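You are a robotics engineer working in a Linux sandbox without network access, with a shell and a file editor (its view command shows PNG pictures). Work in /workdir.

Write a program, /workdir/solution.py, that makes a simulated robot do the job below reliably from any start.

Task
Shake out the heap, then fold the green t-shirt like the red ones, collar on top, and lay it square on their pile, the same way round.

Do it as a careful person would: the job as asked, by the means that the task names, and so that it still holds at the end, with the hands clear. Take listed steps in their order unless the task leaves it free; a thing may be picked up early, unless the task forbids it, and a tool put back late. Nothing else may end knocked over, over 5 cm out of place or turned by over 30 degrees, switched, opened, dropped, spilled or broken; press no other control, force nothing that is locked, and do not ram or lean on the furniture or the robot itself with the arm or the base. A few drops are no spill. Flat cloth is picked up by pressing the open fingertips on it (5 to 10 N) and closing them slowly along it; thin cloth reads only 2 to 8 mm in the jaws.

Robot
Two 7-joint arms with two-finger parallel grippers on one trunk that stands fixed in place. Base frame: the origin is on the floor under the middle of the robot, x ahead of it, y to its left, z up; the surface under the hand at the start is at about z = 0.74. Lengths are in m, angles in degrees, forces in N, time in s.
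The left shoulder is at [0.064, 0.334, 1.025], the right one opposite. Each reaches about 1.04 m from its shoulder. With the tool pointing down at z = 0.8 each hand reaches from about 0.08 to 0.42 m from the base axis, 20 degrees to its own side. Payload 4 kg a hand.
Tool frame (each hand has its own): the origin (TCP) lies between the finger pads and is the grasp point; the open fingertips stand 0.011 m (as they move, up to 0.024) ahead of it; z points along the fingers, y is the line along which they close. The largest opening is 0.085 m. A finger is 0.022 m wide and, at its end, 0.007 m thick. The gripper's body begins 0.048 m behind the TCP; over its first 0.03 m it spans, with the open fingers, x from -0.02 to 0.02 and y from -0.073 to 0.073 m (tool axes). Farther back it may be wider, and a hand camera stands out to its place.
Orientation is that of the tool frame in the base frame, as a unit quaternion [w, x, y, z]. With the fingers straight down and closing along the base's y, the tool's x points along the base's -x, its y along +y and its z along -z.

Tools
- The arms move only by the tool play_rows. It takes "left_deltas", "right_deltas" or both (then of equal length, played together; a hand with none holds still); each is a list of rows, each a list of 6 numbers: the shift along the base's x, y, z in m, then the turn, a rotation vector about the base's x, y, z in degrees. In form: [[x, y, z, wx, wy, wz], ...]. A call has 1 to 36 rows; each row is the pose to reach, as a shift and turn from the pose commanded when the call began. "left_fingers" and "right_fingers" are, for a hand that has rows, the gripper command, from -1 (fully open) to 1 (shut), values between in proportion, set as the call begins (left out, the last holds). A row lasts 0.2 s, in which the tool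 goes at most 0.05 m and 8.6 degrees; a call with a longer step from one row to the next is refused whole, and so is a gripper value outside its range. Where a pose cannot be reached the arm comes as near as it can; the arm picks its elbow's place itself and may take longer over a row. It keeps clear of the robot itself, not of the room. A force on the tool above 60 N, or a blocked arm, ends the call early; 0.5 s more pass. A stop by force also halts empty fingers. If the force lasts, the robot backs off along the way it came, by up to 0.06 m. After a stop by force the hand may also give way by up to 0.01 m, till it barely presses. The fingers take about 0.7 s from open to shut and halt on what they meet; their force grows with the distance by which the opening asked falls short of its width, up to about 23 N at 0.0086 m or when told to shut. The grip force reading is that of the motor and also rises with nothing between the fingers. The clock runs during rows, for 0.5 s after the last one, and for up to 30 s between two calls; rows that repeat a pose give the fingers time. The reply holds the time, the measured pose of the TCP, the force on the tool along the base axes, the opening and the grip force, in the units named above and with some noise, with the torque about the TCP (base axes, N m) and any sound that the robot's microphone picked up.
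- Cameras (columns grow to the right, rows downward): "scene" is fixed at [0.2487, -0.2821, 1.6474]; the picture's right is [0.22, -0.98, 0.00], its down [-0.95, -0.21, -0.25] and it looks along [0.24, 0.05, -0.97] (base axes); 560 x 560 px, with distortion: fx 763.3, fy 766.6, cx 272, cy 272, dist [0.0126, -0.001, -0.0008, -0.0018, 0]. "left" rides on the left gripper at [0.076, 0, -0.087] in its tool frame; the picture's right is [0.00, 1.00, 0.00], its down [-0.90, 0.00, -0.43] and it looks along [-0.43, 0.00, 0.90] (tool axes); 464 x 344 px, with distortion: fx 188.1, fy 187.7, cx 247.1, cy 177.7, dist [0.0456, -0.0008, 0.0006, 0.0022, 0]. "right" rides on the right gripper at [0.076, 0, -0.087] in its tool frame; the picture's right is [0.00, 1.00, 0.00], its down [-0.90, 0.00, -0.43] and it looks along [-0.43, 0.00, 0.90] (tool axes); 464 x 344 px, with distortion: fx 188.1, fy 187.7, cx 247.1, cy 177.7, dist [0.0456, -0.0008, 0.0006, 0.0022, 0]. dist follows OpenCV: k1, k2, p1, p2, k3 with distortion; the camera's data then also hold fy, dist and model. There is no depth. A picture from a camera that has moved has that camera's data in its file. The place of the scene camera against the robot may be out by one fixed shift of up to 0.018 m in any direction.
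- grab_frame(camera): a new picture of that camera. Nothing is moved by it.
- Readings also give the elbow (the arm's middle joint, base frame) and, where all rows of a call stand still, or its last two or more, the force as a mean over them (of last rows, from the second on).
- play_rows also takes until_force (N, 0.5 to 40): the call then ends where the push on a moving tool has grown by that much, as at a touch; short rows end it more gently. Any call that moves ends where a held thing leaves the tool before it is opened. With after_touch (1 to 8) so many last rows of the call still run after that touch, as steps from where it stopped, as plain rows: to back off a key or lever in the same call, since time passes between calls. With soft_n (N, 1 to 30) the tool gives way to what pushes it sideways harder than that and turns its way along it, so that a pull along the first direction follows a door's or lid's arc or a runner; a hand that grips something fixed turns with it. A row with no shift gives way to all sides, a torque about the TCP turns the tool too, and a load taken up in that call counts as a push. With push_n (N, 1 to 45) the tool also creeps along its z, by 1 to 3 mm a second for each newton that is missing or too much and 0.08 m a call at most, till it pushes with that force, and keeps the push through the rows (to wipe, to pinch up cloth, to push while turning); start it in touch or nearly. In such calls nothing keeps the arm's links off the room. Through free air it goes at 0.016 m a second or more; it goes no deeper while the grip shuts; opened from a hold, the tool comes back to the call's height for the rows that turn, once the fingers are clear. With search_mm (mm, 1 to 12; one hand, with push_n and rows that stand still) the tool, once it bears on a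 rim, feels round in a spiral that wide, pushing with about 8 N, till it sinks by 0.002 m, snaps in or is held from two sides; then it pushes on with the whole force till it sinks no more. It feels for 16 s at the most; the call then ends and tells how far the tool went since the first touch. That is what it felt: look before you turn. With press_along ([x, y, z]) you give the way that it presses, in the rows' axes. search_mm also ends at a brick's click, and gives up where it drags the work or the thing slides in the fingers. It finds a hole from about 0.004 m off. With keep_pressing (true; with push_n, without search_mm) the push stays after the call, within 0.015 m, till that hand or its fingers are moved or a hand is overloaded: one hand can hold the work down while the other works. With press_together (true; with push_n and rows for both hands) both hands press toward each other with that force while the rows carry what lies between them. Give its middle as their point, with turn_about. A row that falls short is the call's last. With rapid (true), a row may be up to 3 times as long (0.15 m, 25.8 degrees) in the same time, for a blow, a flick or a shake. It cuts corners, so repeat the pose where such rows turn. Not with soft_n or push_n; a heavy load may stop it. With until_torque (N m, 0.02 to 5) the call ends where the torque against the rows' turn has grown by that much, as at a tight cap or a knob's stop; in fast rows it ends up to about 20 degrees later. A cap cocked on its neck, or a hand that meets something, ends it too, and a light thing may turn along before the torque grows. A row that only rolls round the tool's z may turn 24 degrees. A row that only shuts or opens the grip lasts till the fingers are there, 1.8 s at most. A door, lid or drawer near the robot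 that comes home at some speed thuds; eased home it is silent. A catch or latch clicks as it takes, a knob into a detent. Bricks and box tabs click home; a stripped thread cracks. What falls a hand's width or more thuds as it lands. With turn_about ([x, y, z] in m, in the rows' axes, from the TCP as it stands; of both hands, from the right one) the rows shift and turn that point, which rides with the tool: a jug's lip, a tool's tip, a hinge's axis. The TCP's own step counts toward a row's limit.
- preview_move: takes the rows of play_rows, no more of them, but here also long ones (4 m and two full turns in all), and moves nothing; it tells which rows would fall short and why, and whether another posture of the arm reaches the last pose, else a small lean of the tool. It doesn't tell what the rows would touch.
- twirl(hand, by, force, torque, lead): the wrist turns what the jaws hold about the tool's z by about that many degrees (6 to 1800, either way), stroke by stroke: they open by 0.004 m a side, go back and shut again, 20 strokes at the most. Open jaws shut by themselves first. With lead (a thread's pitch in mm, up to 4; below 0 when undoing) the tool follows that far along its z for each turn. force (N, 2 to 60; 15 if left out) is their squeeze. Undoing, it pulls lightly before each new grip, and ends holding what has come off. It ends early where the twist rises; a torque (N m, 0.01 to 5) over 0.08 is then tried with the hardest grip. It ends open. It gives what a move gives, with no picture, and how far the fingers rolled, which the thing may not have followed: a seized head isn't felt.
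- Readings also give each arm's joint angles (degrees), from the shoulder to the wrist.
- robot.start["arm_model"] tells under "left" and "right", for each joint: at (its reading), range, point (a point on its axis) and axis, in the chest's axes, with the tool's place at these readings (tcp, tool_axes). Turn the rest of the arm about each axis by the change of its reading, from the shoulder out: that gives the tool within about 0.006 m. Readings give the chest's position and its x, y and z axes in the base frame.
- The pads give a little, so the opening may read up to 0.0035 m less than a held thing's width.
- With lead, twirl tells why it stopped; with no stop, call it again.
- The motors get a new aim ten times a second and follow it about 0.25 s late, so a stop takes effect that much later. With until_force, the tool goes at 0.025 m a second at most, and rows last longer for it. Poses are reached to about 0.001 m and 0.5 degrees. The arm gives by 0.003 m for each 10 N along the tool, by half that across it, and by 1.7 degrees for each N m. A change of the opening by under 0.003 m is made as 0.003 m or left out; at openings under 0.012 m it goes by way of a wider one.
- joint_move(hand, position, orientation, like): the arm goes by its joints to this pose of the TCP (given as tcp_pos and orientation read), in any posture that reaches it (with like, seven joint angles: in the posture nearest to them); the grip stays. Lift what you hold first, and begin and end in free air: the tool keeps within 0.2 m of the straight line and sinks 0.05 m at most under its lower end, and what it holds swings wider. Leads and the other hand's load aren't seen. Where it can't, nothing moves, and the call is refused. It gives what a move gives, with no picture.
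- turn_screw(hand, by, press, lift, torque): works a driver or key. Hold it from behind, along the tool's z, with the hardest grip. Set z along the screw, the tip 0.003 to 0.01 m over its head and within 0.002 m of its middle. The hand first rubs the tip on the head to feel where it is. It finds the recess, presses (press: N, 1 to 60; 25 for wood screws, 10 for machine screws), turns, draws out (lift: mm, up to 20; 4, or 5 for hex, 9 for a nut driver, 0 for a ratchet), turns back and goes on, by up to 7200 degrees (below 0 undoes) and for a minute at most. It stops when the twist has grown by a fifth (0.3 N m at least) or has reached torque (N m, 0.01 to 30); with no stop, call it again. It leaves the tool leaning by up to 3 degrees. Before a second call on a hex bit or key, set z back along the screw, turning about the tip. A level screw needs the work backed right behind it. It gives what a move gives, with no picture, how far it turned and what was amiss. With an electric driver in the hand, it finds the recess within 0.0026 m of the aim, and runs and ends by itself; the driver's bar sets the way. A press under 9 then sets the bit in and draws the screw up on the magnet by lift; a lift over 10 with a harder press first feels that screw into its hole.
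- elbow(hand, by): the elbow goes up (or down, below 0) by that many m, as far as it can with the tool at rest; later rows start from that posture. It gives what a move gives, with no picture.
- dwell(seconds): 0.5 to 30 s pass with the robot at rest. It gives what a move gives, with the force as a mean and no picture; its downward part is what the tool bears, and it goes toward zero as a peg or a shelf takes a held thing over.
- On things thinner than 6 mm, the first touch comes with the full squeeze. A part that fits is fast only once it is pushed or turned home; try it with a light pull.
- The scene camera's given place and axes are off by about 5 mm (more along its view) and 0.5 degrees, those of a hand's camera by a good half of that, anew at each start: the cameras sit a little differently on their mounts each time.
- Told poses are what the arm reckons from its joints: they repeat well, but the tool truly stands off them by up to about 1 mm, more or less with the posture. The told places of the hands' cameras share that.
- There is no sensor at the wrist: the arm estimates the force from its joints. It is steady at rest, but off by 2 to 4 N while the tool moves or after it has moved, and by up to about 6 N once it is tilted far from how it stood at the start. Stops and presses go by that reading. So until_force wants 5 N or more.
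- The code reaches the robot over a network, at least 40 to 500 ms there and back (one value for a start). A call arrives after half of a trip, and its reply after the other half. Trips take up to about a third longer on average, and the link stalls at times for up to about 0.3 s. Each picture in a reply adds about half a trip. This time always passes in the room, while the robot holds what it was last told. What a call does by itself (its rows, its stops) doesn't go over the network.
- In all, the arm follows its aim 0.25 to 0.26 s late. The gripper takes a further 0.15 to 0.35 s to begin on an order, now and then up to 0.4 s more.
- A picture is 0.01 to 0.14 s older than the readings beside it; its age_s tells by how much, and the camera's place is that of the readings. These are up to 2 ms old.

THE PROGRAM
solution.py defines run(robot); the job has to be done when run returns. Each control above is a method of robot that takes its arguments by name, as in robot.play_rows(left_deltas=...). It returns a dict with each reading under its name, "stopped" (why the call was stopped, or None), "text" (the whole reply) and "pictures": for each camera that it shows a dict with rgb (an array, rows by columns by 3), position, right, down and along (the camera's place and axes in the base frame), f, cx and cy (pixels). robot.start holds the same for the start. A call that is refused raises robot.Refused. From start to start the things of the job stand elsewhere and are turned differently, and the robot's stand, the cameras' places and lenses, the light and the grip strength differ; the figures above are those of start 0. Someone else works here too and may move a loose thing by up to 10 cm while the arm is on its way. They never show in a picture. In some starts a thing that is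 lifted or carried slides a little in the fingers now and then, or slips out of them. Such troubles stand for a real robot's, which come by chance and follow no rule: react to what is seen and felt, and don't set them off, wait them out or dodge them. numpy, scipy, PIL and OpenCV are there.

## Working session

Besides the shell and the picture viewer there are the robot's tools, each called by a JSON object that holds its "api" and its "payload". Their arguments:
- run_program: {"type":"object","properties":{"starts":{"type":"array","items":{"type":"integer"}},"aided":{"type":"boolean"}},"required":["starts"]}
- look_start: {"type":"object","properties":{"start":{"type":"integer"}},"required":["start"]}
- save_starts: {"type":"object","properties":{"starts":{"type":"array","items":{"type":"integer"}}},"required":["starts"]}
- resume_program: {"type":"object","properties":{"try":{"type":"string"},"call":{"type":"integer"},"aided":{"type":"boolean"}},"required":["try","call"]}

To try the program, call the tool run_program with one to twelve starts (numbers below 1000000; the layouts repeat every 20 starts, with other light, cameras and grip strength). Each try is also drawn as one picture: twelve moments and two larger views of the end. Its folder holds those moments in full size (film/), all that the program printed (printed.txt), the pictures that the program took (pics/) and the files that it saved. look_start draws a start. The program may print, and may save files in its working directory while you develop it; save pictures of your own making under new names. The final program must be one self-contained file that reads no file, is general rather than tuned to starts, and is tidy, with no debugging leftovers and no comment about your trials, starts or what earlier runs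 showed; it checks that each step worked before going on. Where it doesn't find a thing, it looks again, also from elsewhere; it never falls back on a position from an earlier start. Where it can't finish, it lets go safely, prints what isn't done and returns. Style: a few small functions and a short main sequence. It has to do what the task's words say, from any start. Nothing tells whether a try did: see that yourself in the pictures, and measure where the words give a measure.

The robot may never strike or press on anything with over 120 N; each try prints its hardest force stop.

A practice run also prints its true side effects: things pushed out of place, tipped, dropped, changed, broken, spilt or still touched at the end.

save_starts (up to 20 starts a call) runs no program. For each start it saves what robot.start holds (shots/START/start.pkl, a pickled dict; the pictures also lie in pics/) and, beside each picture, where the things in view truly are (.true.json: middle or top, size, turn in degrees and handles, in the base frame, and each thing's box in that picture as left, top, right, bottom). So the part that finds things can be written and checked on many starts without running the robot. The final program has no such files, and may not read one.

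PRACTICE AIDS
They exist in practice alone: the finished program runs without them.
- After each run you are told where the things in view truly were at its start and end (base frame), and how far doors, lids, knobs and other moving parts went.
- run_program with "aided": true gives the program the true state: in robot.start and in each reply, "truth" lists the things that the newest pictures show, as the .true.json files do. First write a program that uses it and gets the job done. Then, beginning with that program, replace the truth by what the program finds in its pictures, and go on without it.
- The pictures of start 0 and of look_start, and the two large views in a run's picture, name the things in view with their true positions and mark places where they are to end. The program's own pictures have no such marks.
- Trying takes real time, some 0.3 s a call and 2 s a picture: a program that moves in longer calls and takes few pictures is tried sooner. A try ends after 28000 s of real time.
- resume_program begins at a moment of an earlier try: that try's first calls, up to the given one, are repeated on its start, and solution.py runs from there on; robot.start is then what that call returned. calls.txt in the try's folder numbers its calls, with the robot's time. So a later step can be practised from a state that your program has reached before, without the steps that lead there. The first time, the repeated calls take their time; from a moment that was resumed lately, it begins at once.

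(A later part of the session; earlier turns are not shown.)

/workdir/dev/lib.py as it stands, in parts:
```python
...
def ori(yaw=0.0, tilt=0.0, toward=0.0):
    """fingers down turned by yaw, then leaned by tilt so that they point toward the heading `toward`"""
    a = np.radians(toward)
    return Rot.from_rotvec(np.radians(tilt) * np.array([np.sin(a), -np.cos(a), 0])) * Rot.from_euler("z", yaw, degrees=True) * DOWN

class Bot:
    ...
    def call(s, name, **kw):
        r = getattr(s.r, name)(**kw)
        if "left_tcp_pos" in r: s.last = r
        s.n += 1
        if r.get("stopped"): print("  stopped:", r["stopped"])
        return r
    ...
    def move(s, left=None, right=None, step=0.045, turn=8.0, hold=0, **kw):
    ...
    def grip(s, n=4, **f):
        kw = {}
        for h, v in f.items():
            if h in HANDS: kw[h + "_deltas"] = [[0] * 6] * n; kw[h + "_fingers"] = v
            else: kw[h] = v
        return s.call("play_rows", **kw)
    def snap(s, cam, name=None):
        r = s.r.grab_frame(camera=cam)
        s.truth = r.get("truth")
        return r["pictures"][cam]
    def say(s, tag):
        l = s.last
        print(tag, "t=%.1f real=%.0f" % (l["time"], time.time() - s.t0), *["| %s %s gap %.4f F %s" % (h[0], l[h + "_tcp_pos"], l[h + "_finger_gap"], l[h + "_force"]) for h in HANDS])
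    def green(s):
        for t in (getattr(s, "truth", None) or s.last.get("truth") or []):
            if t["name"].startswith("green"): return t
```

```bash
cd /workdir; which gcc g++ cc clang tcc rustc go as ld; python3 -m pip list 2>/dev/null; lscpu | grep -E "Model name|Flags" | cut -c1-600
cat > dev/vis.py <<'EOF'
import numpy as np, cv2, json
def load(path):
    d=json.load(open(path.replace('.png','.json'))); d={k:(np.array(v) if isinstance(v,list) else v) for k,v in d.items()}
    d['rgb']=cv2.imread(path)[...,::-1].copy(); return d
def project(pic,P):
    P=np.asarray(P,float); q=(P-pic['position'])@np.array([pic['right'],pic['down'],pic['along']]).T
    z=np.maximum(q[...,2],1e-3); x,y=q[...,0]/z,q[...,1]/z; k1,k2,p1,p2,k3=pic['dist']; r2=np.minimum(x*x+y*y,9)
    g=1+k1*r2+k2*r2*r2
    return np.stack([pic['cx']+pic['f']*(x*g+2*p1*x*y+p2*(r2+2*x*x)),pic['cy']+pic['fy']*(y*g+p1*(r2+2*y*y)+2*p2*x*y)],-1)
def top(pic,z=0.74,x=(0.1,1.1),y=(-1.1,0.5),res=0.002,grid=True):
    X,Y=np.meshgrid(np.arange(x[1],x[0],-res),np.arange(y[1],y[0],-res),indexing='ij')
    uv=project(pic,np.stack([X,Y,np.full_like(X,z)],-1)).astype(np.float32)
    im=cv2.remap(pic['rgb'],uv[...,0],uv[...,1],cv2.INTER_CUBIC)[...,::-1].copy()
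    if grid:
        for gx in np.arange(np.ceil(x[0]*10)/10,x[1],0.1):
            cv2.putText(im,'%.1f'%gx,(0,int((x[1]-gx)/res)),0,0.4,(255,0,0),1)
            for gy in np.arange(np.ceil(y[0]*10)/10,y[1],0.1):
                cv2.drawMarker(im,(int(round((y[1]-gy)/res)),int(round((x[1]-gx)/res))),(255,0,0),cv2.MARKER_CROSS,5)
        for gy in np.arange(np.ceil(y[0]*10)/10,y[1],0.1): cv2.putText(im,'%.1f'%gy,(int((y[1]-gy)/res)-10,10),0,0.4,(255,0,0),1)
    return im
EOF
cd dev; python3 -c "
from vis import *
a=[top(load('../runs/003_start0/pics/'+n+'.png'),x=(0.0,1.1),y=(-1.3,0.8),res=0.0025) for n in ['002_left','003_right']]
cv2.imwrite('/tmp/a.png',np.vstack(a))
p=load('../shots/8/pics/000_scene.png')
cv2.imwrite('/tmp/b.png',top(p,0.782,(0.28,0.6),(-0.1,0.22),0.0005))
"
```

```text
which: no gcc in (/usr/local/sbin:/usr/local/bin:/usr/sbin:/usr/bin:/sbin:/bin)
which: no g++ in (/usr/local/sbin:/usr/local/bin:/usr/sbin:/usr/bin:/sbin:/bin)
which: no cc in (/usr/local/sbin:/usr/local/bin:/usr/sbin:/usr/bin:/sbin:/bin)
which: no clang in (/usr/local/sbin:/usr/local/bin:/usr/sbin:/usr/bin:/sbin:/bin)
which: no tcc in (/usr/local/sbin:/usr/local/bin:/usr/sbin:/usr/bin:/sbin:/bin)
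which: no rustc in (/usr/local/sbin:/usr/local/bin:/usr/sbin:/usr/bin:/sbin:/bin)
which: no go in (/usr/local/sbin:/usr/local/bin:/usr/sbin:/usr/bin:/sbin:/bin)
which: no as in (/usr/local/sbin:/usr/local/bin:/usr/sbin:/usr/bin:/sbin:/bin)
which: no ld in (/usr/local/sbin:/usr/local/bin:/usr/sbin:/usr/bin:/sbin:/bin)
bash: lscpu: command not found
```

View /tmp/a.png

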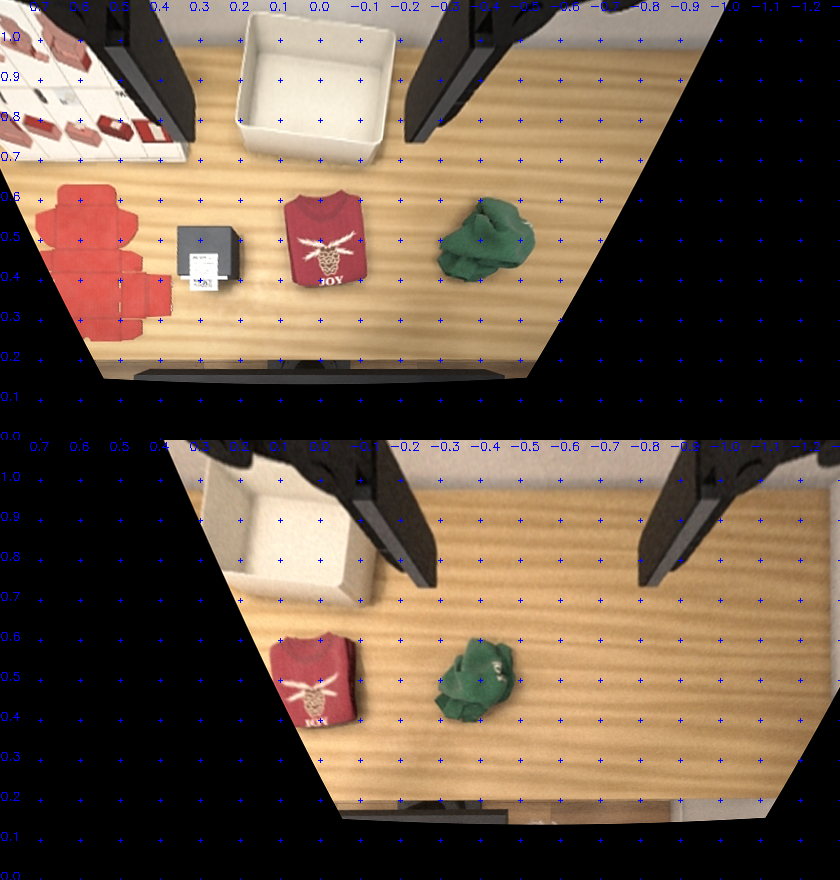

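View /tmp/b.png

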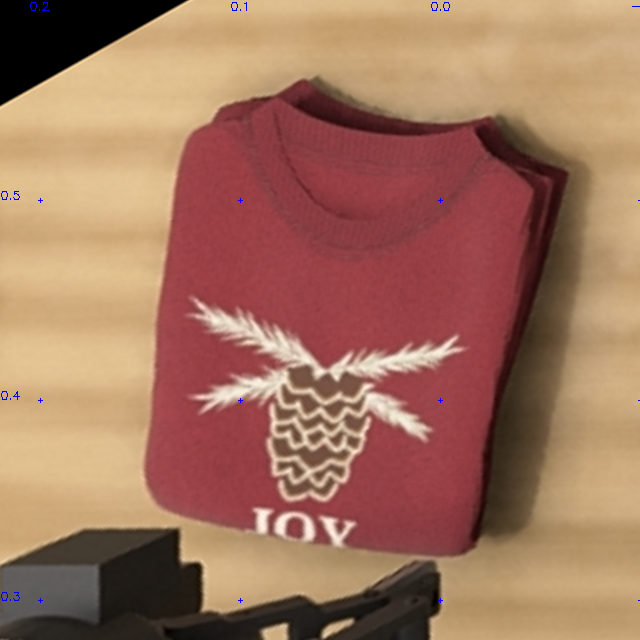

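```bash
cd /workdir/dev; cat > kin.py <<'EOF'
import numpy as np, pickle
from scipy.spatial.transform import Rotation as Rot
from scipy.optimize import least_squares
from lib import ori
S=pickle.load(open('/workdir/shots/0/start.pkl','rb')); M=S['arm_model']; CH=np.array([0,0,1.025])
def fk(h,q,full=False):
    m=M[h]; R=np.eye(3); t=np.zeros(3); pts=[]; axs=[]
    for a,p,d in zip(np.array(m['axis']),np.array(m['point']),np.radians(np.array(q)-m['at'])):
        a=a/np.linalg.norm(a); pts.append(R@p+t+CH); axs.append(R@a)
        K=np.array([[0,-a[2],a[1]],[a[2],0,-a[0]],[-a[1],a[0],0]]); Q=np.eye(3)+np.sin(d)*K+(1-np.cos(d))*K@K
        t=t+R@(p-Q@p); R=R@Q
    P=R@m['tcp']+t+CH; O=R@np.array(m['tool_axes']).T
    return (P,O,np.array(pts),np.array(axs)) if full else (P,O)
def ik(h,p,R,q0,iters=60):
    q=np.array(q0,float); lo,hi=np.array(M[h]['range']).T; Rm=R.as_matrix()
    for i in range(iters):
        P,O,pts,axs=fk(h,q,True)
        e=np.r_[p-P,0.3*Rot.from_matrix(Rm@O.T).as_rotvec()]
        if np.linalg.norm(e)<3e-4: break
        J=np.vstack([np.cross(axs,P-pts).T,0.3*axs.T])
        act=np.ones(7,bool)
        for k in range(3):
            Ja=J*act; dq=np.degrees(Ja.T@np.linalg.solve(Ja@Ja.T+1e-4*np.eye(6),e))
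            bad=((q>=hi-1e-6)&(dq>0))|((q<=lo+1e-6)&(dq<0))
            if not bad.any(): break
            act&=~bad
        dq*=min(1,10/max(abs(dq).max(),1e-9)); q=np.clip(q+dq,lo,hi)
    return q,np.linalg.norm(e)
def follow(h,way,q0,verbose=True):
    q=np.array(q0,float); P,O=fk(h,q); cur=(P,Rot.from_matrix(O))
    for p,R in way:
        p=np.array(p,float); rv=(R*cur[1].inv()).as_rotvec(); n=max(1,int(max(np.linalg.norm(p-cur[0])/0.04,np.linalg.norm(rv)/0.14))+1); worst=0
        for k in range(1,n+1):
            q,e=ik(h,cur[0]+(p-cur[0])*k/n,Rot.from_rotvec(rv*k/n)*cur[1],q,15); worst=max(worst,e)
        cur=(p,R)
        if verbose: print(h,p,'err %.3f worst %.3f'%(e,worst),q.round(0),'elbow',fk(h,q,True)[2][3].round(2))
    return q
if __name__=='__main__':
    print(fk('left',[36.2, 22.7, -6.7, 39.8, 2.8, 117.4, 138.9]))
    for h in M:
        P,O,pts,axs=fk(h,M[h]['at'],True); print(np.linalg.norm(pts[3]-pts[1]),np.linalg.norm(pts[5]-pts[3]),np.linalg.norm(pts[5]-P))
    follow('right',[([.45,-.38,.76],ori(0)),([.45,-.38,1.0],ori(90)),([.45,-.38,1.1],ori(180)),([.5,-.35,1.45],ori(180,70,0)),([.55,-.35,1.55],ori(180,90,0))],S['right_joint angles'])
    follow('right',[([.45,-.38,.76],ori(0)),([.45,-.38,1.1],ori(0)),([.55,-.35,1.45],ori(0,70,0)),([.6,-.35,1.55],ori(0,90,0))],S['right_joint angles'])
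    follow('left',[([.45,0,1.1],ori(90)),([.45,0,1.1],ori(90,60,-90)),([.45,0.1,1.15],ori(90,110,-90)),([.45,-.35,.85],ori(90,80,-75))],S['left_joint angles'])
    follow('left',[([.45,0,1.1],ori(0)),([.4,0.1,1.1],ori(-40,65,-40)),([.4,0.1,1.1],ori(-60,65,-60))],S['left_joint angles'])
EOF
python3 kin.py
```

```text
(array([0.39973148, 0.0498901 , 1.24996912]), array([[-9.99999075e-01, -3.67562991e-04,  1.61680486e-03],
       [-3.73495113e-04,  9.99993484e-01, -3.70726082e-03],
       [-1.61561183e-03, -3.70759103e-03, -9.99991886e-01]]))
0.42079408265801466 0.31443108942978265 0.30950008077543384
0.42076467294676717 0.31438869254475427 0.309500468497222
right [ 0.45 -0.38  0.76] err 0.000 worst 0.000 [   5.   39.   17.  117.  -24.   27. -150.] elbow [ 0.33 -0.31  1.35]
right [ 0.45 -0.38  1.  ] err 0.000 worst 0.000 [ -6.  14.   2.  99.  -1.  67. -82.] elbow [ 0.16 -0.35  1.43]
right [ 0.45 -0.38  1.1 ] err 0.000 worst 0.000 [-15.  11. -10.  84.   2.  85.   5.] elbow [ 0.14 -0.36  1.44]
right [ 0.5  -0.35  1.45] err 0.000 worst 0.000 [-17. -19.  -4.  84. -18.  47.  16.] elbow [-0.07 -0.29  1.42]
right [ 0.55 -0.35  1.55] err 0.000 worst 0.000 [-13. -15.  -4.  83. -24.  24.  21.] elbow [-0.05 -0.31  1.43]
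right [ 0.45 -0.38  0.76] err 0.000 worst 0.000 [   5.   39.   17.  117.  -24.   27. -150.] elbow [ 0.33 -0.31  1.35]
right [ 0.45 -0.38  1.1 ] err 0.000 worst 0.000 [  17.   11.   31.   85.   -6.   85. -166.] elbow [ 0.14 -0.31  1.44]
right [ 0.55 -0.35  1.45] err 0.000 worst 0.000 [   2.  -13.    5.   80.   -4.   43. -175.] elbow [-0.03 -0.34  1.44]
right [ 0.6  -0.35  1.55] err 0.000 worst 0.000 [   4.   -9.    7.   79.   -8.   21. -171.] elbow [-0.   -0.34  1.44]
left [0.45 0.   1.1 ] err 0.000 worst 0.000 [43. 28.  6. 60. -3. 92. 52.] elbow [0.21 0.2  1.4 ]
left [0.45 0.   1.1 ] err 0.000 worst 0.000 [  5.  18.  -5. 105. -67.  66. 115.] elbow [0.19 0.32 1.42]
left [0.45 0.1  1.15] err 0.000 worst 0.000 [-17.  43. -11. 117. -87. 105. 157.] elbow [0.33 0.42 1.33]
left [ 0.45 -0.35  0.85] err 0.000 worst 0.000 [  60.   66.   13.   94. -155.   66.  175.] elbow [0.26 0.   1.19]
left [0.45 0.   1.1 ] err 0.000 worst 0.000 [ 33.  29. -13.  59.   6.  93. 136.] elbow [0.23 0.22 1.4 ]
left [0.4 0.1 1.1] err 0.001 worst 0.001 [ 55. -17.  24. 145.  20. -14. 170.] elbow [-0.01  0.43  1.43]
left [0.4 0.1 1.1] err 0.000 worst 0.000 [101. -42.  64. 138.  50.   4. 170.] elbow [0.12 0.6  1.34]
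```

```bash
cd /workdir; cat >> dev/lib.py <<'EOF'

def cmd(gap): return float(np.clip(1 - 2 * gap / 0.085, -1, 1))
EOF
cat > dev/e2.py <<'EOF'
def run(robot):
    b = Bot(robot)
    g = b.green()
    c = np.array(g["centre"]); key = round(robot.start["right_tcp_pos"][0], 2)
    neck = np.array(g["neck"]); sl = np.array(g["own_corners"][2])
    if key == 0.40: p = neck + [0.012, 0, 0]; yaw = 90; z = 0.772
    elif key == 0.41: p = sl + [0.005, -0.015, 0]; yaw = 100; z = 0.772
    else: p = c; yaw = 90; z = 0.83
    LOOK = ([0.5, c[1] + 0.55, 1.3], ori(90, 90, -90))
    b.move(left=[([0.45, 0.1, 1.15], ori(90)), LOOK], right=[([c[0], c[1], 1.05], ori(yaw)), ([c[0], c[1] - 0.03, 0.95], ori(yaw))])
    b.snap("right"); b.say("pre")
    b.move(right=[([p[0], p[1], 0.88], ori(yaw)), ([p[0], p[1], z], None)], right_fingers=cmd(0.05))
    b.say("down"); b.snap("right")
    if z < 0.8:
        b.grip(3, right=cmd(0.05), push_n=6); b.say("press")
        b.grip(1, right=1, push_n=6); b.say("shut")
    else:
        b.grip(1, right=1); b.say("shut")
    b.snap("right")
    top = np.array([0.5, c[1], 1.45])
    b.move(right=[([p[0], p[1], 1.05], ori(yaw)), (top, ori(90, 70, 90))], step=0.05); b.say("up")
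    b.snap("left"); print(b.green())
    rows = [[0, 0, dz, 0, 0, 0] for dz in (0.1, 0.1, -0.04, -0.04, 0.1, -0.04, 0.1, -0.04, 0)]
    b.call("play_rows", right_deltas=rows, rapid=True); b.say("shaken")
    b.snap("left"); print(b.green()); b.snap("right")
EOF
cat dev/lib.py dev/e2.py > solution.py
```

```text
(no output)
```

{"api": "run_program", "payload": {"starts": [0,3,8], "aided": true}}

```text
start 0: the program ran to its end; ended at 22 s after 12 calls; force stops 0; side effects: shirt is still touched; picture: runs/004_start0/film.png
truly, at the start (base frame, m): green t-shirt middle [0.492, -0.402, 0.77], its own corners (two of the hem, then the upper outer ends) [[0.562, -0.394, 0.742], [0.507, -0.401, 0.741], [0.455, -0.301, 0.741], [0.551, -0.478, 0.741]], the middle of its top edge [0.405, -0.376, 0.744], 20% lying open; folded red t-shirt middle [0.497, -0.013, 0.771], turned -83.0 degrees; folded red t-shirt middle [0.509, -0.004, 0.75], turned -86.0 degrees
truly, at the end (base frame, m): green t-shirt middle [0.464, -0.366, 1.079], its own corners (two of the hem, then the upper outer ends) [[0.516, -0.347, 0.845], [0.44, -0.334, 0.992], [0.464, -0.302, 1.224], [0.408, -0.335, 0.953]], the middle of its top edge [0.436, -0.332, 1.207], 11% lying open
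pre t=5.5 real=7 | l [0.5004, 0.1485, 1.3] gap 0.0851 F [-1.0, 1.0, -3.4] | r [0.492, -0.4328, 0.9501] gap 0.0851 F [-0.6, 1.3, 0.9]
down t=7.7 real=25 | l [0.4999, 0.1483, 1.3001] gap 0.0851 F [-0.1, 0.5, -2.8] | r [0.4185, -0.3753, 0.7759] gap 0.0521 F [1.7, 1.1, 9.6]
press t=9.1 real=56 | l [0.5, 0.1483, 1.3] gap 0.0851 F [-0.1, 0.5, -3.0] | r [0.4182, -0.3755, 0.7767] gap 0.0512 F [0.2, 1.0, 7.5]
shut t=14.7 real=180 | l [0.5, 0.1483, 1.3] gap 0.0851 F [-0.6, 0.9, -3.1] | r [0.4166, -0.3748, 0.7766] gap 0.0023 F [-0.5, 1.4, 6.5]
  short right 0.179 30.2 [-56.5, 39.8, -79.3, 41.2, 0.9, 117.7, -104.5]
up t=20.2 real=273 | l [0.4999, 0.1478, 1.2999] gap 0.0851 F [0.0, 1.0, -1.4] | r [0.4642, -0.392, 1.2753] gap 0.0023 F [0.6, -0.2, -0.8]
{'name': 'green t-shirt', 'centre': [0.464, -0.365, 1.078], 'corners': [[0.394, -0.381, 0.949], [0.477, -0.44, 0.957], [0.537, -0.339, 0.859], [0.456, -0.296, 1.235]], 'top_z': 1.281, 'own_corners': [[0.515, -0.343, 0.844], [0.438, -0.332, 0.991], [0.465, -0.301, 1.223], [0.406, -0.332, 0.952]], 'lies_open': 0.1, 'neck': [0.436, -0.332, 1.206]}
shaken t=21.5 real=288 | l [0.4999, 0.1479, 1.2998] gap 0.0851 F [0.1, 0.9, -1.3] | r [0.4639, -0.3918, 1.2768] gap 0.0023 F [1.7, 0.2, -1.1]
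{'name': 'green t-shirt', 'centre': [0.464, -0.366, 1.079], 'corners': [[0.394, -0.382, 0.951], [0.48, -0.443, 0.96], [0.537, -0.342, 0.861], [0.458, -0.296, 1.235]], 'top_z': 1.283, 'own_corners': [[0.516, -0.347, 0.845], [0.441, -0.334, 0.992], [0.466, -0.302, 1.224], [0.407, -0.334, 0.953]], 'lies_open': 0.11, 'neck': [0.437, -0.332, 1.207]}

start 3: the program ran to its end; ended at 21 s after 12 calls; force stops 0; side effects: shirt is still touched; picture: runs/004_start3/film.png
truly, at the start (base frame, m): green t-shirt middle [0.491, -0.303, 0.77], its own corners (two of the hem, then the upper outer ends) [[0.562, -0.295, 0.742], [0.507, -0.301, 0.741], [0.455, -0.201, 0.741], [0.551, -0.378, 0.741]], the middle of its top edge [0.405, -0.276, 0.744], 20% lying open; folded red t-shirt middle [0.46, 0.074, 0.771], turned -97.0 degrees; folded red t-shirt middle [0.47, 0.071, 0.75], turned -99.0 degrees
truly, at the end (base frame, m): green t-shirt middle [0.495, -0.278, 1.258], its own corners (two of the hem, then the upper outer ends) [[0.495, -0.216, 1.264], [0.5, -0.236, 1.312], [0.496, -0.279, 1.437], [0.542, -0.326, 1.022]], the middle of its top edge [0.498, -0.202, 1.196], 12% lying open
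pre t=5.8 real=7 | l [0.4999, 0.2471, 1.2998] gap 0.0851 F [-0.2, 1.1, 0.0] | r [0.4912, -0.333, 0.95] gap 0.0851 F [-0.3, -0.6, -0.5]
down t=7.9 real=16 | l [0.4999, 0.2469, 1.2998] gap 0.0851 F [0.0, 2.6, 1.2] | r [0.4591, -0.2161, 0.7716] gap 0.0504 F [-0.5, -0.3, -0.5]
press t=9.3 real=34 | l [0.4998, 0.247, 1.2998] gap 0.0851 F [0.1, 2.7, 1.3] | r [0.4598, -0.2162, 0.7655] gap 0.0504 F [-0.5, -1.6, 4.2]
shut t=11.9 real=78 | l [0.4998, 0.247, 1.2998] gap 0.0851 F [-0.3, 2.5, 1.4] | r [0.4611, -0.2156, 0.7685] gap 0.0045 F [1.1, -0.7, 7.2]
  short right 0.028 3.9 [-37.7, 46.9, -108.1, 16.5, 8.8, 117.2, -130.4]
up t=18.2 real=191 | l [0.4999, 0.2469, 1.2997] gap 0.0851 F [-0.7, 1.4, 2.2] | r [0.4953, -0.2977, 1.4228] gap 0.0040 F [3.3, -2.5, -1.8]
{'name': 'green t-shirt', 'centre': [0.495, -0.278, 1.249], 'corners': [[0.428, -0.245, 1.287], [0.453, -0.329, 1.213], [0.576, -0.326, 1.099], [0.565, -0.221, 1.239]], 'top_z': 1.441, 'own_corners': [[0.496, -0.217, 1.254], [0.501, -0.236, 1.302], [0.496, -0.279, 1.427], [0.543, -0.324, 1.013]], 'lies_open': 0.12, 'neck': [0.499, -0.202, 1.187]}
shaken t=20.2 real=215 | l [0.4999, 0.2469, 1.2997] gap 0.0851 F [-0.9, 0.8, 2.0] | r [0.4949, -0.298, 1.4328] gap 0.0040 F [3.0, -2.8, -1.3]
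{'name': 'green t-shirt', 'centre': [0.495, -0.278, 1.258], 'corners': [[0.429, -0.244, 1.296], [0.451, -0.328, 1.223], [0.574, -0.327, 1.109], [0.565, -0.221, 1.249]], 'top_z': 1.451, 'own_corners': [[0.496, -0.217, 1.264], [0.501, -0.236, 1.312], [0.496, -0.279, 1.437], [0.542, -0.326, 1.022]], 'lies_open': 0.12, 'neck': [0.498, -0.202, 1.196]}

start 8: the program ran to its end; ended at 22 s after 11 calls; force stops 0; side effects: shirt is still touched; picture: runs/004_start8/film.png
truly, at the start (base frame, m): green t-shirt middle [0.492, -0.302, 0.77], its own corners (two of the hem, then the upper outer ends) [[0.562, -0.294, 0.742], [0.507, -0.301, 0.741], [0.455, -0.201, 0.741], [0.551, -0.378, 0.741]], the middle of its top edge [0.405, -0.276, 0.744], 20% lying open; folded red t-shirt middle [0.435, 0.06, 0.771], turned -100.0 degrees; folded red t-shirt middle [0.445, 0.057, 0.75], turned -102.0 degrees; address label middle [0.408, 0.36, 0.815], turned -90.0 degrees
truly, at the end (base frame, m): green t-shirt middle [0.499, -0.265, 1.282], its own corners (two of the hem, then the upper outer ends) [[0.497, -0.185, 1.293], [0.449, -0.237, 1.251], [0.466, -0.239, 1.118], [0.544, -0.206, 1.171]], the middle of its top edge [0.484, -0.303, 1.156], 12% lying open
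pre t=5.6 real=7 | l [0.5003, 0.2486, 1.2995] gap 0.0853 F [-2.3, 2.7, -2.1] | r [0.4917, -0.3322, 0.9499] gap 0.0853 F [2.5, -0.3, -1.9]
down t=7.3 real=15 | l [0.5001, 0.2479, 1.2993] gap 0.0853 F [-2.0, 2.6, -2.5] | r [0.4922, -0.3014, 0.8296] gap 0.0505 F [1.0, -0.9, -0.3]
shut t=13.2 real=87 | l [0.5001, 0.2479, 1.2993] gap 0.0853 F [-2.1, 2.6, -2.4] | r [0.492, -0.3014, 0.8301] gap 0.0045 F [1.0, -1.4, 0.3]
  short right 0.035 5.7 [-38.4, 46.4, -105.3, 17.1, 7.9, 117.5, -130.1]
up t=18.7 real=178 | l [0.5001, 0.2479, 1.2993] gap 0.0853 F [-1.0, 2.9, -1.6] | r [0.4979, -0.3018, 1.4149] gap 0.0045 F [1.4, -1.2, -1.5]
{'name': 'green t-shirt', 'centre': [0.497, -0.263, 1.27], 'corners': [[0.402, -0.267, 1.341], [0.537, -0.34, 1.166], [0.562, -0.258, 1.165], [0.485, -0.175, 1.306]], 'top_z': 1.433, 'own_corners': [[0.495, -0.182, 1.281], [0.448, -0.234, 1.239], [0.465, -0.238, 1.106], [0.542, -0.205, 1.159]], 'lies_open': 0.12, 'neck': [0.483, -0.303, 1.145]}
shaken t=21.2 real=210 | l [0.5002, 0.2479, 1.2993] gap 0.0853 F [-0.7, 1.2, -1.2] | r [0.499, -0.3031, 1.4262] gap 0.0045 F [0.6, -1.3, -2.0]
{'name': 'green t-shirt', 'centre': [0.499, -0.265, 1.282], 'corners': [[0.405, -0.269, 1.352], [0.536, -0.342, 1.178], [0.552, -0.204, 1.175], [0.481, -0.178, 1.324]], 'top_z': 1.445, 'own_corners': [[0.498, -0.185, 1.293], [0.45, -0.237, 1.251], [0.467, -0.238, 1.118], [0.546, -0.207, 1.171]], 'lies_open': 0.12, 'neck': [0.484, -0.302, 1.156]}
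```

```bash
cd /workdir; cat > dev/mont.py <<'EOF'
import sys,cv2,numpy as np,glob,os
def mont(files,out,cols=4,w=464):
    ims=[]
    for f in files:
        m=cv2.imread(f); s=min(w/m.shape[1],(w*344/464)/m.shape[0]) if not os.environ.get('SQ') else min(w/m.shape[1],w/m.shape[0])
        m=cv2.resize(m,None,fx=s,fy=s,interpolation=cv2.INTER_AREA if s<1 else cv2.INTER_CUBIC)
        c=np.zeros((int(w*344/464)+1 if not os.environ.get('SQ') else w+1,w+1,3),np.uint8); c[:m.shape[0],:m.shape[1]]=m
        p=f.split('/'); run=[x for x in p if 'start' in x]
        cv2.putText(c,(run[0] if run else '')+' '+p[-1][:-4],(3,14),0,0.45,(255,0,0),1); ims.append(c)
    while len(ims)%cols: ims.append(np.zeros_like(ims[0]))
    cv2.imwrite(out,np.vstack([np.hstack(ims[i:i+cols]) for i in range(0,len(ims),cols)]))
if __name__=='__main__':
    mont([f for f in sys.argv[3:] if '/000_' not in f],'/tmp/a.png',int(sys.argv[1]),int(sys.argv[2]))
EOF
ls runs/004_start*/pics/*.png | grep -v 000_ | wc -l; python3 dev/mont.py 3 464 $(for s in 0 3 8; do ls runs/004_start$s/pics/*.png | grep -v 000_ | tail -5 | sed -n '2p;4p;5p'; done)
```

```text
18
```

View /tmp/a.png

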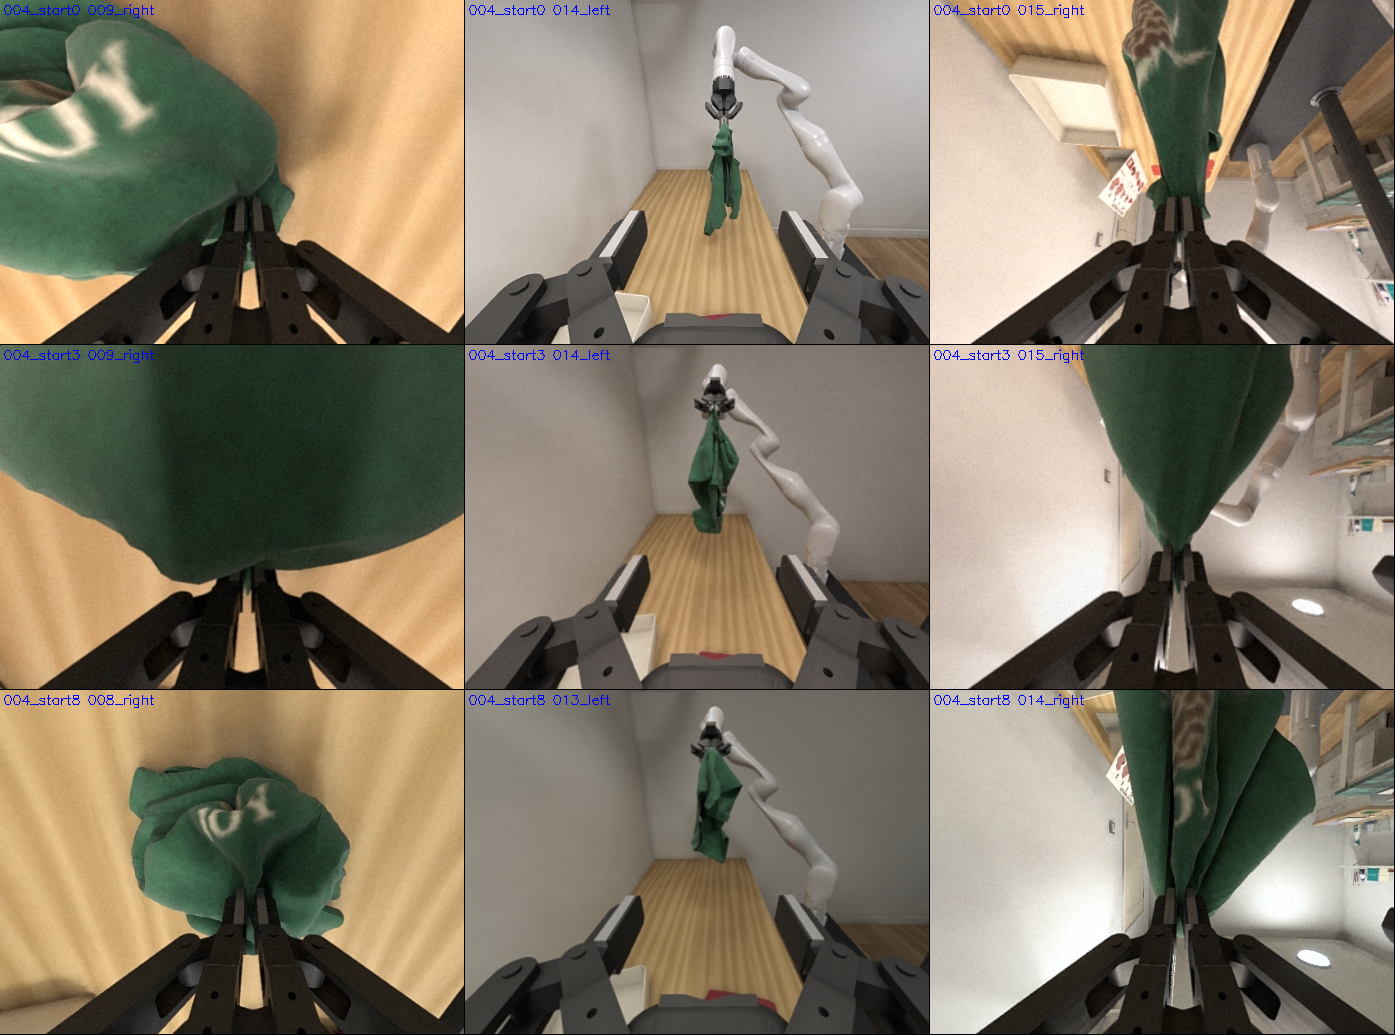

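```bash
cd /workdir; paste runs/004_start{0,3,8}/calls.txt; python3 - <<'EOF'
import cv2,numpy as np
ims=[cv2.resize(cv2.imread(f)[10:250,170:330],None,fx=3,fy=3,interpolation=cv2.INTER_CUBIC) for f in ['runs/004_start0/pics/014_left.png','runs/004_start3/pics/014_left.png','runs/004_start8/pics/013_left.png']]
cv2.imwrite('/tmp/a.png',np.clip(np.hstack(ims)*1.4,0,255).astype(np.uint8))
EOF
```

```text
1 5.5 s play_rows	1 5.8 s play_rows	1 5.6 s play_rows
2 5.6 s grab_frame	2 5.8 s grab_frame	2 5.8 s grab_frame
3 7.7 s play_rows	3 7.9 s play_rows	3 7.3 s play_rows
4 7.8 s grab_frame	4 8.0 s grab_frame	4 7.5 s grab_frame
5 9.1 s play_rows	5 9.3 s play_rows	5 13.2 s play_rows
6 14.7 s play_rows	6 11.9 s play_rows	6 13.3 s grab_frame
7 14.9 s grab_frame	7 12.0 s grab_frame	7 18.7 s play_rows
8 20.2 s play_rows	8 18.2 s play_rows	8 18.9 s grab_frame
9 20.3 s grab_frame	9 18.3 s grab_frame	9 21.2 s play_rows
10 21.5 s play_rows	10 20.2 s play_rows	10 21.4 s grab_frame
11 21.6 s grab_frame	11 20.3 s grab_frame	11 21.6 s grab_frame
12 21.9 s grab_frame	12 20.5 s grab_frame	
```

View /tmp/a.png

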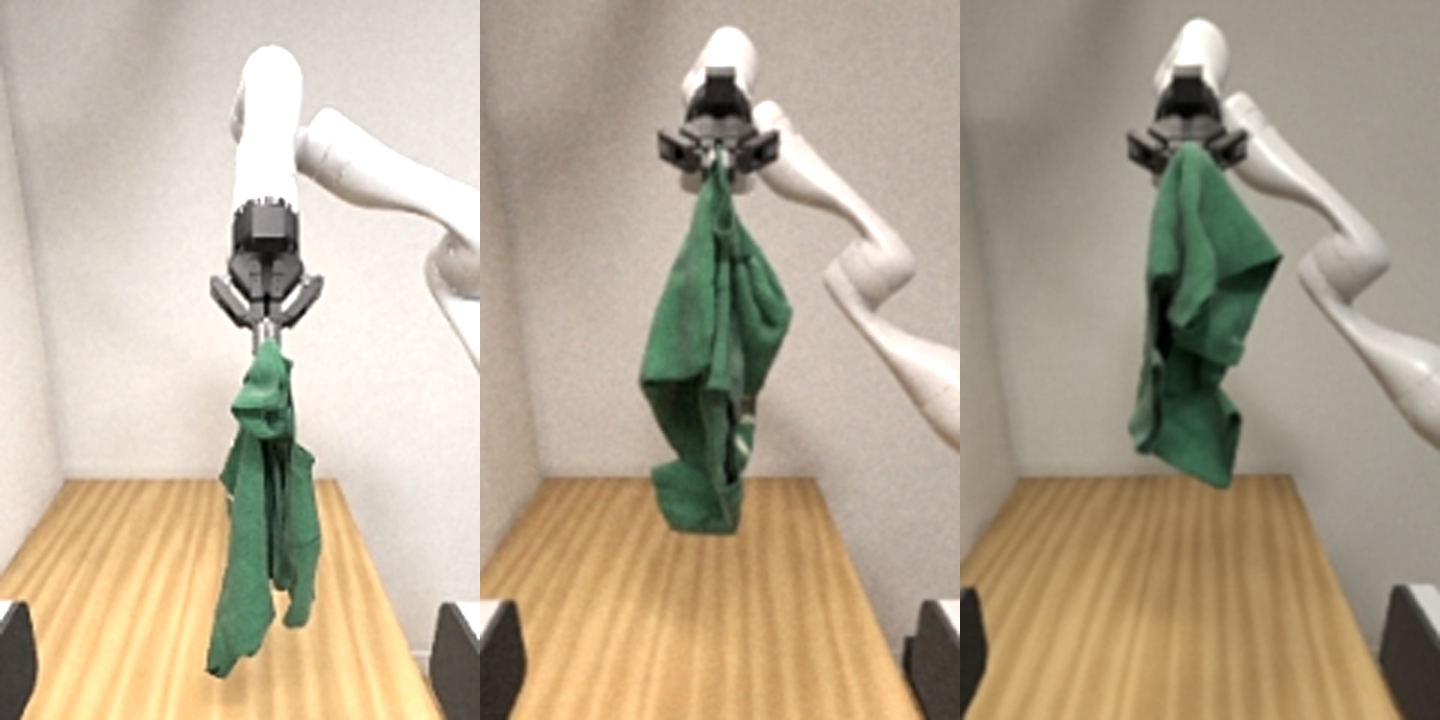

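```bash
cd /workdir; cat > dev/lib.py <<'EOF'
import numpy as np, cv2, time, pickle
from scipy.spatial.transform import Rotation as Rot
from scipy import ndimage

TABLE = 0.74
HANDS = ("left", "right")
DOWN = Rot.from_quat([0, 1, 0, 0])
SHOULDER = {"left": np.array([0.064, 0.334, 1.025]), "right": np.array([0.064, -0.334, 1.025])}
UPPER, FORE, HAND = 0.421, 0.314, 0.31
RES = 0.002
X0, X1, Y0, Y1 = 0.1, 1.1, -1.2, 0.35
GX, GY = np.meshgrid(np.arange(X1, X0, -RES), np.arange(Y1, Y0, -RES), indexing="ij")
GRID = np.stack([GX, GY], -1)

def unit(deg): return np.array([np.cos(np.radians(deg)), np.sin(np.radians(deg))])
def heading(v): return float(np.degrees(np.arctan2(v[1], v[0])))
def wrap(a, period=360): return (a + period / 2) % period - period / 2
def cmd(gap): return float(np.clip(1 - 2 * gap / 0.085, -1, 1))
def at(xy, h): return np.array([xy[0], xy[1], TABLE + h])

def ori(yaw=0.0, tilt=0.0, toward=0.0):
    a = np.radians(toward)
    return Rot.from_rotvec(np.radians(tilt) * np.array([np.sin(a), -np.cos(a), 0])) * Rot.from_euler("z", yaw, degrees=True) * DOWN

def lean(h, p, toward=None):
    """least lean with which the arm reaches p"""
    d = p - SHOULDER[h]
    toward = heading(d) if toward is None else toward
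    t = np.radians(np.arange(0, 91))
    axis = np.c_[np.outer(np.sin(t), unit(toward)), -np.cos(t)]
    w = d - HAND * axis
    r = np.linalg.norm(w, axis=1)
    bend = np.arccos(np.clip((r * r + FORE ** 2 - UPPER ** 2) / (2 * r * FORE), -1, 1))
    wrist = np.arctan2(w[:, 2], np.hypot(w[:, 0], w[:, 1])) - bend + np.pi / 2 - t
    cost = np.maximum(r - 0.705, 0) + np.maximum(wrist - np.radians(95), 0)
    return float(np.argmin(cost)), toward

def pose(h, p, yaw, toward=None, extra=0):
    p = np.array(p, float); t, a = lean(h, p, toward)
    return p, ori(yaw, t + extra, a)

def project(pic, P):
    q = (np.asarray(P, float) - pic["position"]) @ np.array([pic["right"], pic["down"], pic["along"]]).T
    z = np.maximum(q[..., 2], 1e-3); x, y = np.clip(q[..., 0] / z, -3, 3), np.clip(q[..., 1] / z, -3, 3)
    k1, k2, p1, p2, _ = pic["dist"]; r2 = x * x + y * y; g = 1 + k1 * r2 + k2 * r2 * r2
    return np.stack([pic["cx"] + pic["f"] * (x * g + 2 * p1 * x * y + p2 * (r2 + 2 * x * x)),
                     pic["cy"] + pic["fy"] * (y * g + p1 * (r2 + 2 * y * y) + 2 * p2 * x * y)], -1)

def plan_view(pic, z, last_row=None):
    uv = project(pic, np.dstack([GRID, np.full(GX.shape, z)])).astype(np.float32)
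    H, W = pic["rgb"].shape[:2]
    seen = (uv[..., 0] > 1) & (uv[..., 0] < W - 2) & (uv[..., 1] > 1) & (uv[..., 1] < (last_row or H - 2))
    return cv2.remap(pic["rgb"], uv[..., 0], uv[..., 1], cv2.INTER_LINEAR) * seen[..., None], seen

def green_of(rgb):
    r, g, b = cv2.GaussianBlur(rgb.astype(np.float32), (0, 0), 0.8).transpose(2, 0, 1)
    return (g > 1.1 * r + 3) & (g > 0.95 * b)

def biggest(mask):
    lab, n = ndimage.label(ndimage.binary_closing(ndimage.binary_opening(mask), iterations=2))
    if n == 0: return mask & False
    return ndimage.binary_fill_holes(lab == 1 + np.argmax(np.bincount(lab.ravel())[1:]))

def pix(p): return int(round((Y1 - p[1]) / RES)), int(round((X1 - p[0]) / RES))

class Bot:
    def __init__(s, robot):
        s.r = robot; s.last = robot.start; s.t0 = time.time(); s.k = 0; s.truth = robot.start.get("truth")
    def pose(s, h):
        w, x, y, z = s.last[h + "_orientation"]
        return np.array(s.last[h + "_tcp_pos"], float), Rot.from_quat([x, y, z, w])
    def xy(s, h): return s.pose(h)[0][:2]
    def call(s, name, **kw):
        r = getattr(s.r, name)(**kw)
        if "left_tcp_pos" in r: s.last = r
        if r.get("stopped"): print("  stopped:", r["stopped"])
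        return r
    def rows(s, h, targets):
        p0, R0 = s.pose(h)
        return [list(map(float, np.r_[np.array(p) - p0, np.degrees((R * R0.inv()).as_rotvec())])) for p, R in targets]
    def move(s, left=None, right=None, step=0.048, turn=8.2, hold=0, **kw):
        ways = {h: w for h, w in (("left", left), ("right", right)) if w is not None}
        ways = {h: (w if isinstance(w, list) else [w]) for h, w in ways.items()}
        cur = {h: s.pose(h) for h in ways}
        path = {h: [] for h in ways}
        for i in range(max(len(w) for w in ways.values())):
            nxt = {}
            for h, w in ways.items():
                p, R = w[min(i, len(w) - 1)]
                nxt[h] = (np.array(p, float), cur[h][1] if R is None else R)
            n = max(1, *[int(np.ceil(max(np.linalg.norm(nxt[h][0] - cur[h][0]) / step, np.degrees((nxt[h][1] * cur[h][1].inv()).magnitude()) / turn))) for h in ways])
            for h in ways:
                rv = (nxt[h][1] * cur[h][1].inv()).as_rotvec()
                path[h] += [(cur[h][0] + (nxt[h][0] - cur[h][0]) * k / n, Rot.from_rotvec(rv * k / n) * cur[h][1]) for k in range(1, n + 1)]
            cur = nxt
        for h in ways: path[h] += [path[h][-1]] * hold
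        n = len(next(iter(path.values())))
        for i in range(0, n, 36):
            r = s.call("play_rows", **{h + "_deltas": s.rows(h, path[h][i:i + 36]) for h in ways}, **kw)
            if r.get("stopped"): break
        for h in ways:
            e = np.linalg.norm(s.pose(h)[0] - cur[h][0]); a = np.degrees((s.pose(h)[1] * cur[h][1].inv()).magnitude())
            if e > 0.008 or a > 3: print("  short", h, round(e, 3), round(a, 1), s.last[h + "_joint angles"])
        return r
    def grip(s, n=4, **f):
        kw = {}
        for h, v in f.items():
            if h in HANDS: kw[h + "_deltas"] = [[0] * 6] * n; kw[h + "_fingers"] = v
            else: kw[h] = v
        return s.call("play_rows", **kw)
    def snap(s, cam):
        r = s.r.grab_frame(camera=cam)
        s.truth = r.get("truth")
        return r["pictures"][cam]
    def view(s, h, z=0.745, tag=""):
        pic = s.snap(h)
        p, R = s.pose(h)
        row = project(pic, p + R.apply([0.013, 0, 0.026]))[1]
        rgb, seen = plan_view(pic, z, row)
        s.k += 1; s.dbg = rgb[..., ::-1].copy(); s.name = "v%02d_%s.png" % (s.k, tag)
        g = s.green()
        if g:
            for q, col in zip(g["own_corners"] + [g["neck"]], [(255, 0, 0)] * 2 + [(0, 255, 255)] * 2 + [(255, 0, 255)]): cv2.circle(s.dbg, pix(q), 3, col, 1)
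            print("   truth", g["own_corners"], g["neck"], g["lies_open"])
        cv2.imwrite(s.name, s.dbg)
        return rgb, seen
    def mark(s, *pts):
        for p in pts: cv2.drawMarker(s.dbg, pix(p), (0, 0, 255), cv2.MARKER_CROSS, 8)
        cv2.imwrite(s.name, s.dbg)
    def say(s, tag):
        l = s.last
        print(tag, "t=%.1f real=%.0f" % (l["time"], time.time() - s.t0), *["| %s %s gap %.4f F %s" % (h[0], np.round(l[h + "_tcp_pos"], 3), l[h + "_finger_gap"], l[h + "_force"]) for h in HANDS])
    def green(s):
        for t in (s.truth or []):
            if t["name"].startswith("green"): return t
EOF
cat > dev/e3.py <<'EOF'
A = np.array([0.47, -0.32]); U = unit(-80)
LLOOK = ([0.36, -0.10, 1.10], ori(-60 + 360, 0, 0))
def tip_along(mask, u, inset=0.022):
    P = GRID[mask]; d = P @ u
    far = P[np.argmax(d)]
    near = P[np.linalg.norm(P - far, axis=1) < 0.05]
    v = near.mean(0) - far
    return far + inset * v / np.linalg.norm(v), heading(v)

def pinch(b, tag, gap=0.05, **spots):
    up, down = {}, {}
    for h, (p, yaw, toward) in spots.items():
        t, a = lean(h, at(p, 0.10), toward); R = ori(yaw, t, a)
        q = at(p, 0.012 + 0.011 * np.sin(np.radians(t))) - R.apply([0, 0, 0.02])
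        up[h] = [(q + [0, 0, 0.09], R), (q, R)]
    b.move(**up, **{h + "_fingers": cmd(gap) for h in spots}); b.say(tag + " down")
    b.grip(3, **{h: cmd(gap) for h in spots}, push_n=7, press_along=[0, 0, -1]); b.say(tag + " press")
    b.grip(1, **{h: 1 for h in spots}, push_n=7, press_along=[0, 0, -1]); b.say(tag + " shut")

def shake(b, hands, n=2, amp=0.07):
    rows = [[0, 0, dz, 0, 0, 0] for dz in [-amp, -amp, 0, 0] * n]
    b.call("play_rows", rapid=True, **{h + "_deltas": rows for h in hands})

def draw_out(b, yaw, L=0.56):
    p = b.xy("right")
    b.move(right=[pose("right", at(p, 0.25), yaw), pose("right", at(A, L), yaw, extra=20)]); b.say("hung")
    shake(b, ["right"]); b.say("shaken")
    b.move(right=[pose("right", at(A + U * L * 0.5, L * 0.5), yaw), pose("right", at(A + U * L, 0.05), yaw)]); b.say("laid")

def run(robot):
    b = Bot(robot)
    key = int(round(robot.start["right_tcp_pos"][0] * 1e4))
    c = np.array(b.green()["centre"])
    LL = ([0.36, -0.12, 1.12], ori(120, 40, -60))
    LL = ([0.40, -0.08, 1.12], ori(10, 0, 0))
    Y = 100
    b.move(left=LL, right=([c[0], c[1], 0.95], ori(Y)), right_fingers=cmd(0.05))
    b.move(right=([c[0], c[1], 0.828], None)); b.say("down")
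    b.move(right=[([c[0], c[1], 0.828 - 0.001 * k], None) for k in range(1, 6)], right_fingers=1); b.say("shut")
    draw_out(b, Y)
    b.grip(1, right=-1); b.say("open")
    b.move(right=[pose("right", at(b.xy("right"), 0.15), Y), ([0.5, -0.66, 1.1], ori(Y))])
    rgb, seen = b.view("right", tag="strip1")
    tip, a = tip_along(biggest(green_of(rgb)), -U); b.mark(tip)
    Y = 100 + np.clip(wrap(a - 100, 180), -40, 40)
    pinch(b, "E1", right=(tip, Y, None))
    draw_out(b, 100)
    rgb, seen = b.view("left", tag="strip2")
    tip, a = tip_along(biggest(green_of(rgb)), -U); b.mark(tip)
    hd = heading(tip - SHOULDER["left"][:2]); hd += np.clip(wrap(a - hd, 180), -25, 25)
    b.move(left=pose("left", at(tip, 0.25), hd + 180, hd))
    b.view("left", tag="tip2")
    pinch(b, "E2", left=(tip, hd + 180, hd))
    l, r = b.xy("left"), b.xy("right"); D = np.linalg.norm(r - l); print("span", D)
    l0 = np.array([0.62, -0.28]); u = unit(-82); n = unit(188)
    def both(l, h, D=D): return pose("left", at(l, h), hd + 180), pose("right", at(l + u * D, h), 100)
    w = [both(l, 0.2), both(l0, 0.40)]
    b.move(left=[x[0] for x in w], right=[x[1] for x in w]); b.say("diag up")
    shake(b, HANDS, 1); b.snap("scene"); b.snap("left"); print(b.green())
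    w = [both(l0 + n * 0.03, 0.28), both(l0 + n * 0.30, 0.04)]
    b.move(left=[x[0] for x in w], right=[x[1] for x in w]); b.say("diag laid")
    b.grip(1, right=-1)
    b.move(right=[pose("right", at(b.xy("right"), 0.15), 100), ([0.40, -0.6, 1.2], ori(0))])
    rgb, seen = b.view("right", tag="diag"); b.snap("scene"); b.say("end")
EOF
cd dev; python3 - <<'EOF'
from kin import *
from lib import *
from lib import ori
A = np.array([0.47, -0.32]); U = unit(-80);L=.56
follow('right',[([.5,-.4,.95],ori(100)),pose('right',at(A,.25),100),pose('right',at(A,L),100,extra=20),pose("right", at(A + U * L * 0.5, L * 0.5), 100), pose("right", at(A + U * L, 0.05), 100),pose("right", at([.7,-.82], 0.4), 100),([0.40, -0.6, 1.2], ori(0))],S['right_joint angles'])
follow('left',[([0.40, -0.08, 1.12], ori(10)),pose('left',at(A,.25),115,-65),pose('left',at(A,.02),115,-65),pose('left',at([.62,-.28],.4),115),pose('left',at([.32,-.32],.04),115)],S['left_joint angles'])
for p in [at(A,0.02),at(A,.25),at([.62,-.28],.4),at([.62,-.28],.02),at([.5,-.45],.02)]: print(p,lean('left',p))
EOF
cd ..; cat dev/lib.py dev/e3.py > solution.py
```

```text
right [ 0.5  -0.4   0.95] err 0.000 worst 0.000 [ -6.  24.   5.  95.  -2.  61. -69.] elbow [ 0.23 -0.35  1.41]
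right [ 0.47 -0.32  0.99] err 0.000 worst 0.000 [  4.  17.   3.  97.  -1.  66. -80.] elbow [ 0.18 -0.33  1.43]
right [ 0.47 -0.32  1.3 ] err 0.000 worst 0.000 [  4. -13.   2.  86.   0.  66. -82.] elbow [-0.04 -0.34  1.43]
right [ 0.51862149 -0.59574617  1.02      ] err 0.000 worst 0.000 [-16.  33.  27.  69. -14.  81. -39.] elbow [ 0.28 -0.4   1.38]
right [ 0.56724298 -0.87149234  0.79      ] err 0.000 worst 0.000 [-41.  71.  23.  32. -23.  72. -26.] elbow [ 0.35 -0.6   1.16]
right [ 0.7  -0.82  1.14] err 0.000 worst 0.000 [-31.  47.  26.  33. -24.  64. -35.] elbow [ 0.32 -0.49  1.31]
right [ 0.4 -0.6  1.2] err 0.000 worst 0.000 [  -9.   22.   52.   57.  -18.  108. -127.] elbow [ 0.22 -0.36  1.41]
left [ 0.4  -0.08  1.12] err 0.000 worst 0.000 [ 45.  32. -11.  49.   6.  99. 116.] elbow [0.22 0.17 1.38]
left [ 0.47 -0.32  0.99] err 0.000 worst 0.000 [ 59.  54.   9.  36. -12.  69.  12.] elbow [0.24 0.04 1.27]
left [ 0.47 -0.32  0.76] err 0.000 worst 0.000 [ 59.  72.   9.  36. -12.  60.  12.] elbow [ 0.27 -0.01  1.16]
left [ 0.62 -0.28  1.14] err 0.000 worst 0.000 [ 50.  46.  10.  36. -10.  54.  22.] elbow [0.26 0.1  1.32]
left [ 0.32 -0.32  0.78] err 0.000 worst 0.000 [ 71.  69.  10.  38. -10.  73.   1.] elbow [ 0.19 -0.04  1.18]
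[ 0.47 -0.32  0.76] (13.0, -58.16819201818094)
[ 0.47 -0.32  0.99] (22.0, -58.16819201818094)
[ 0.62 -0.28  1.14] (44.0, -47.83798039192198)
[ 0.62 -0.28  0.76] (24.0, -47.83798039192198)
[ 0.5  -0.45  0.76] (39.0, -60.92058179268082)
```

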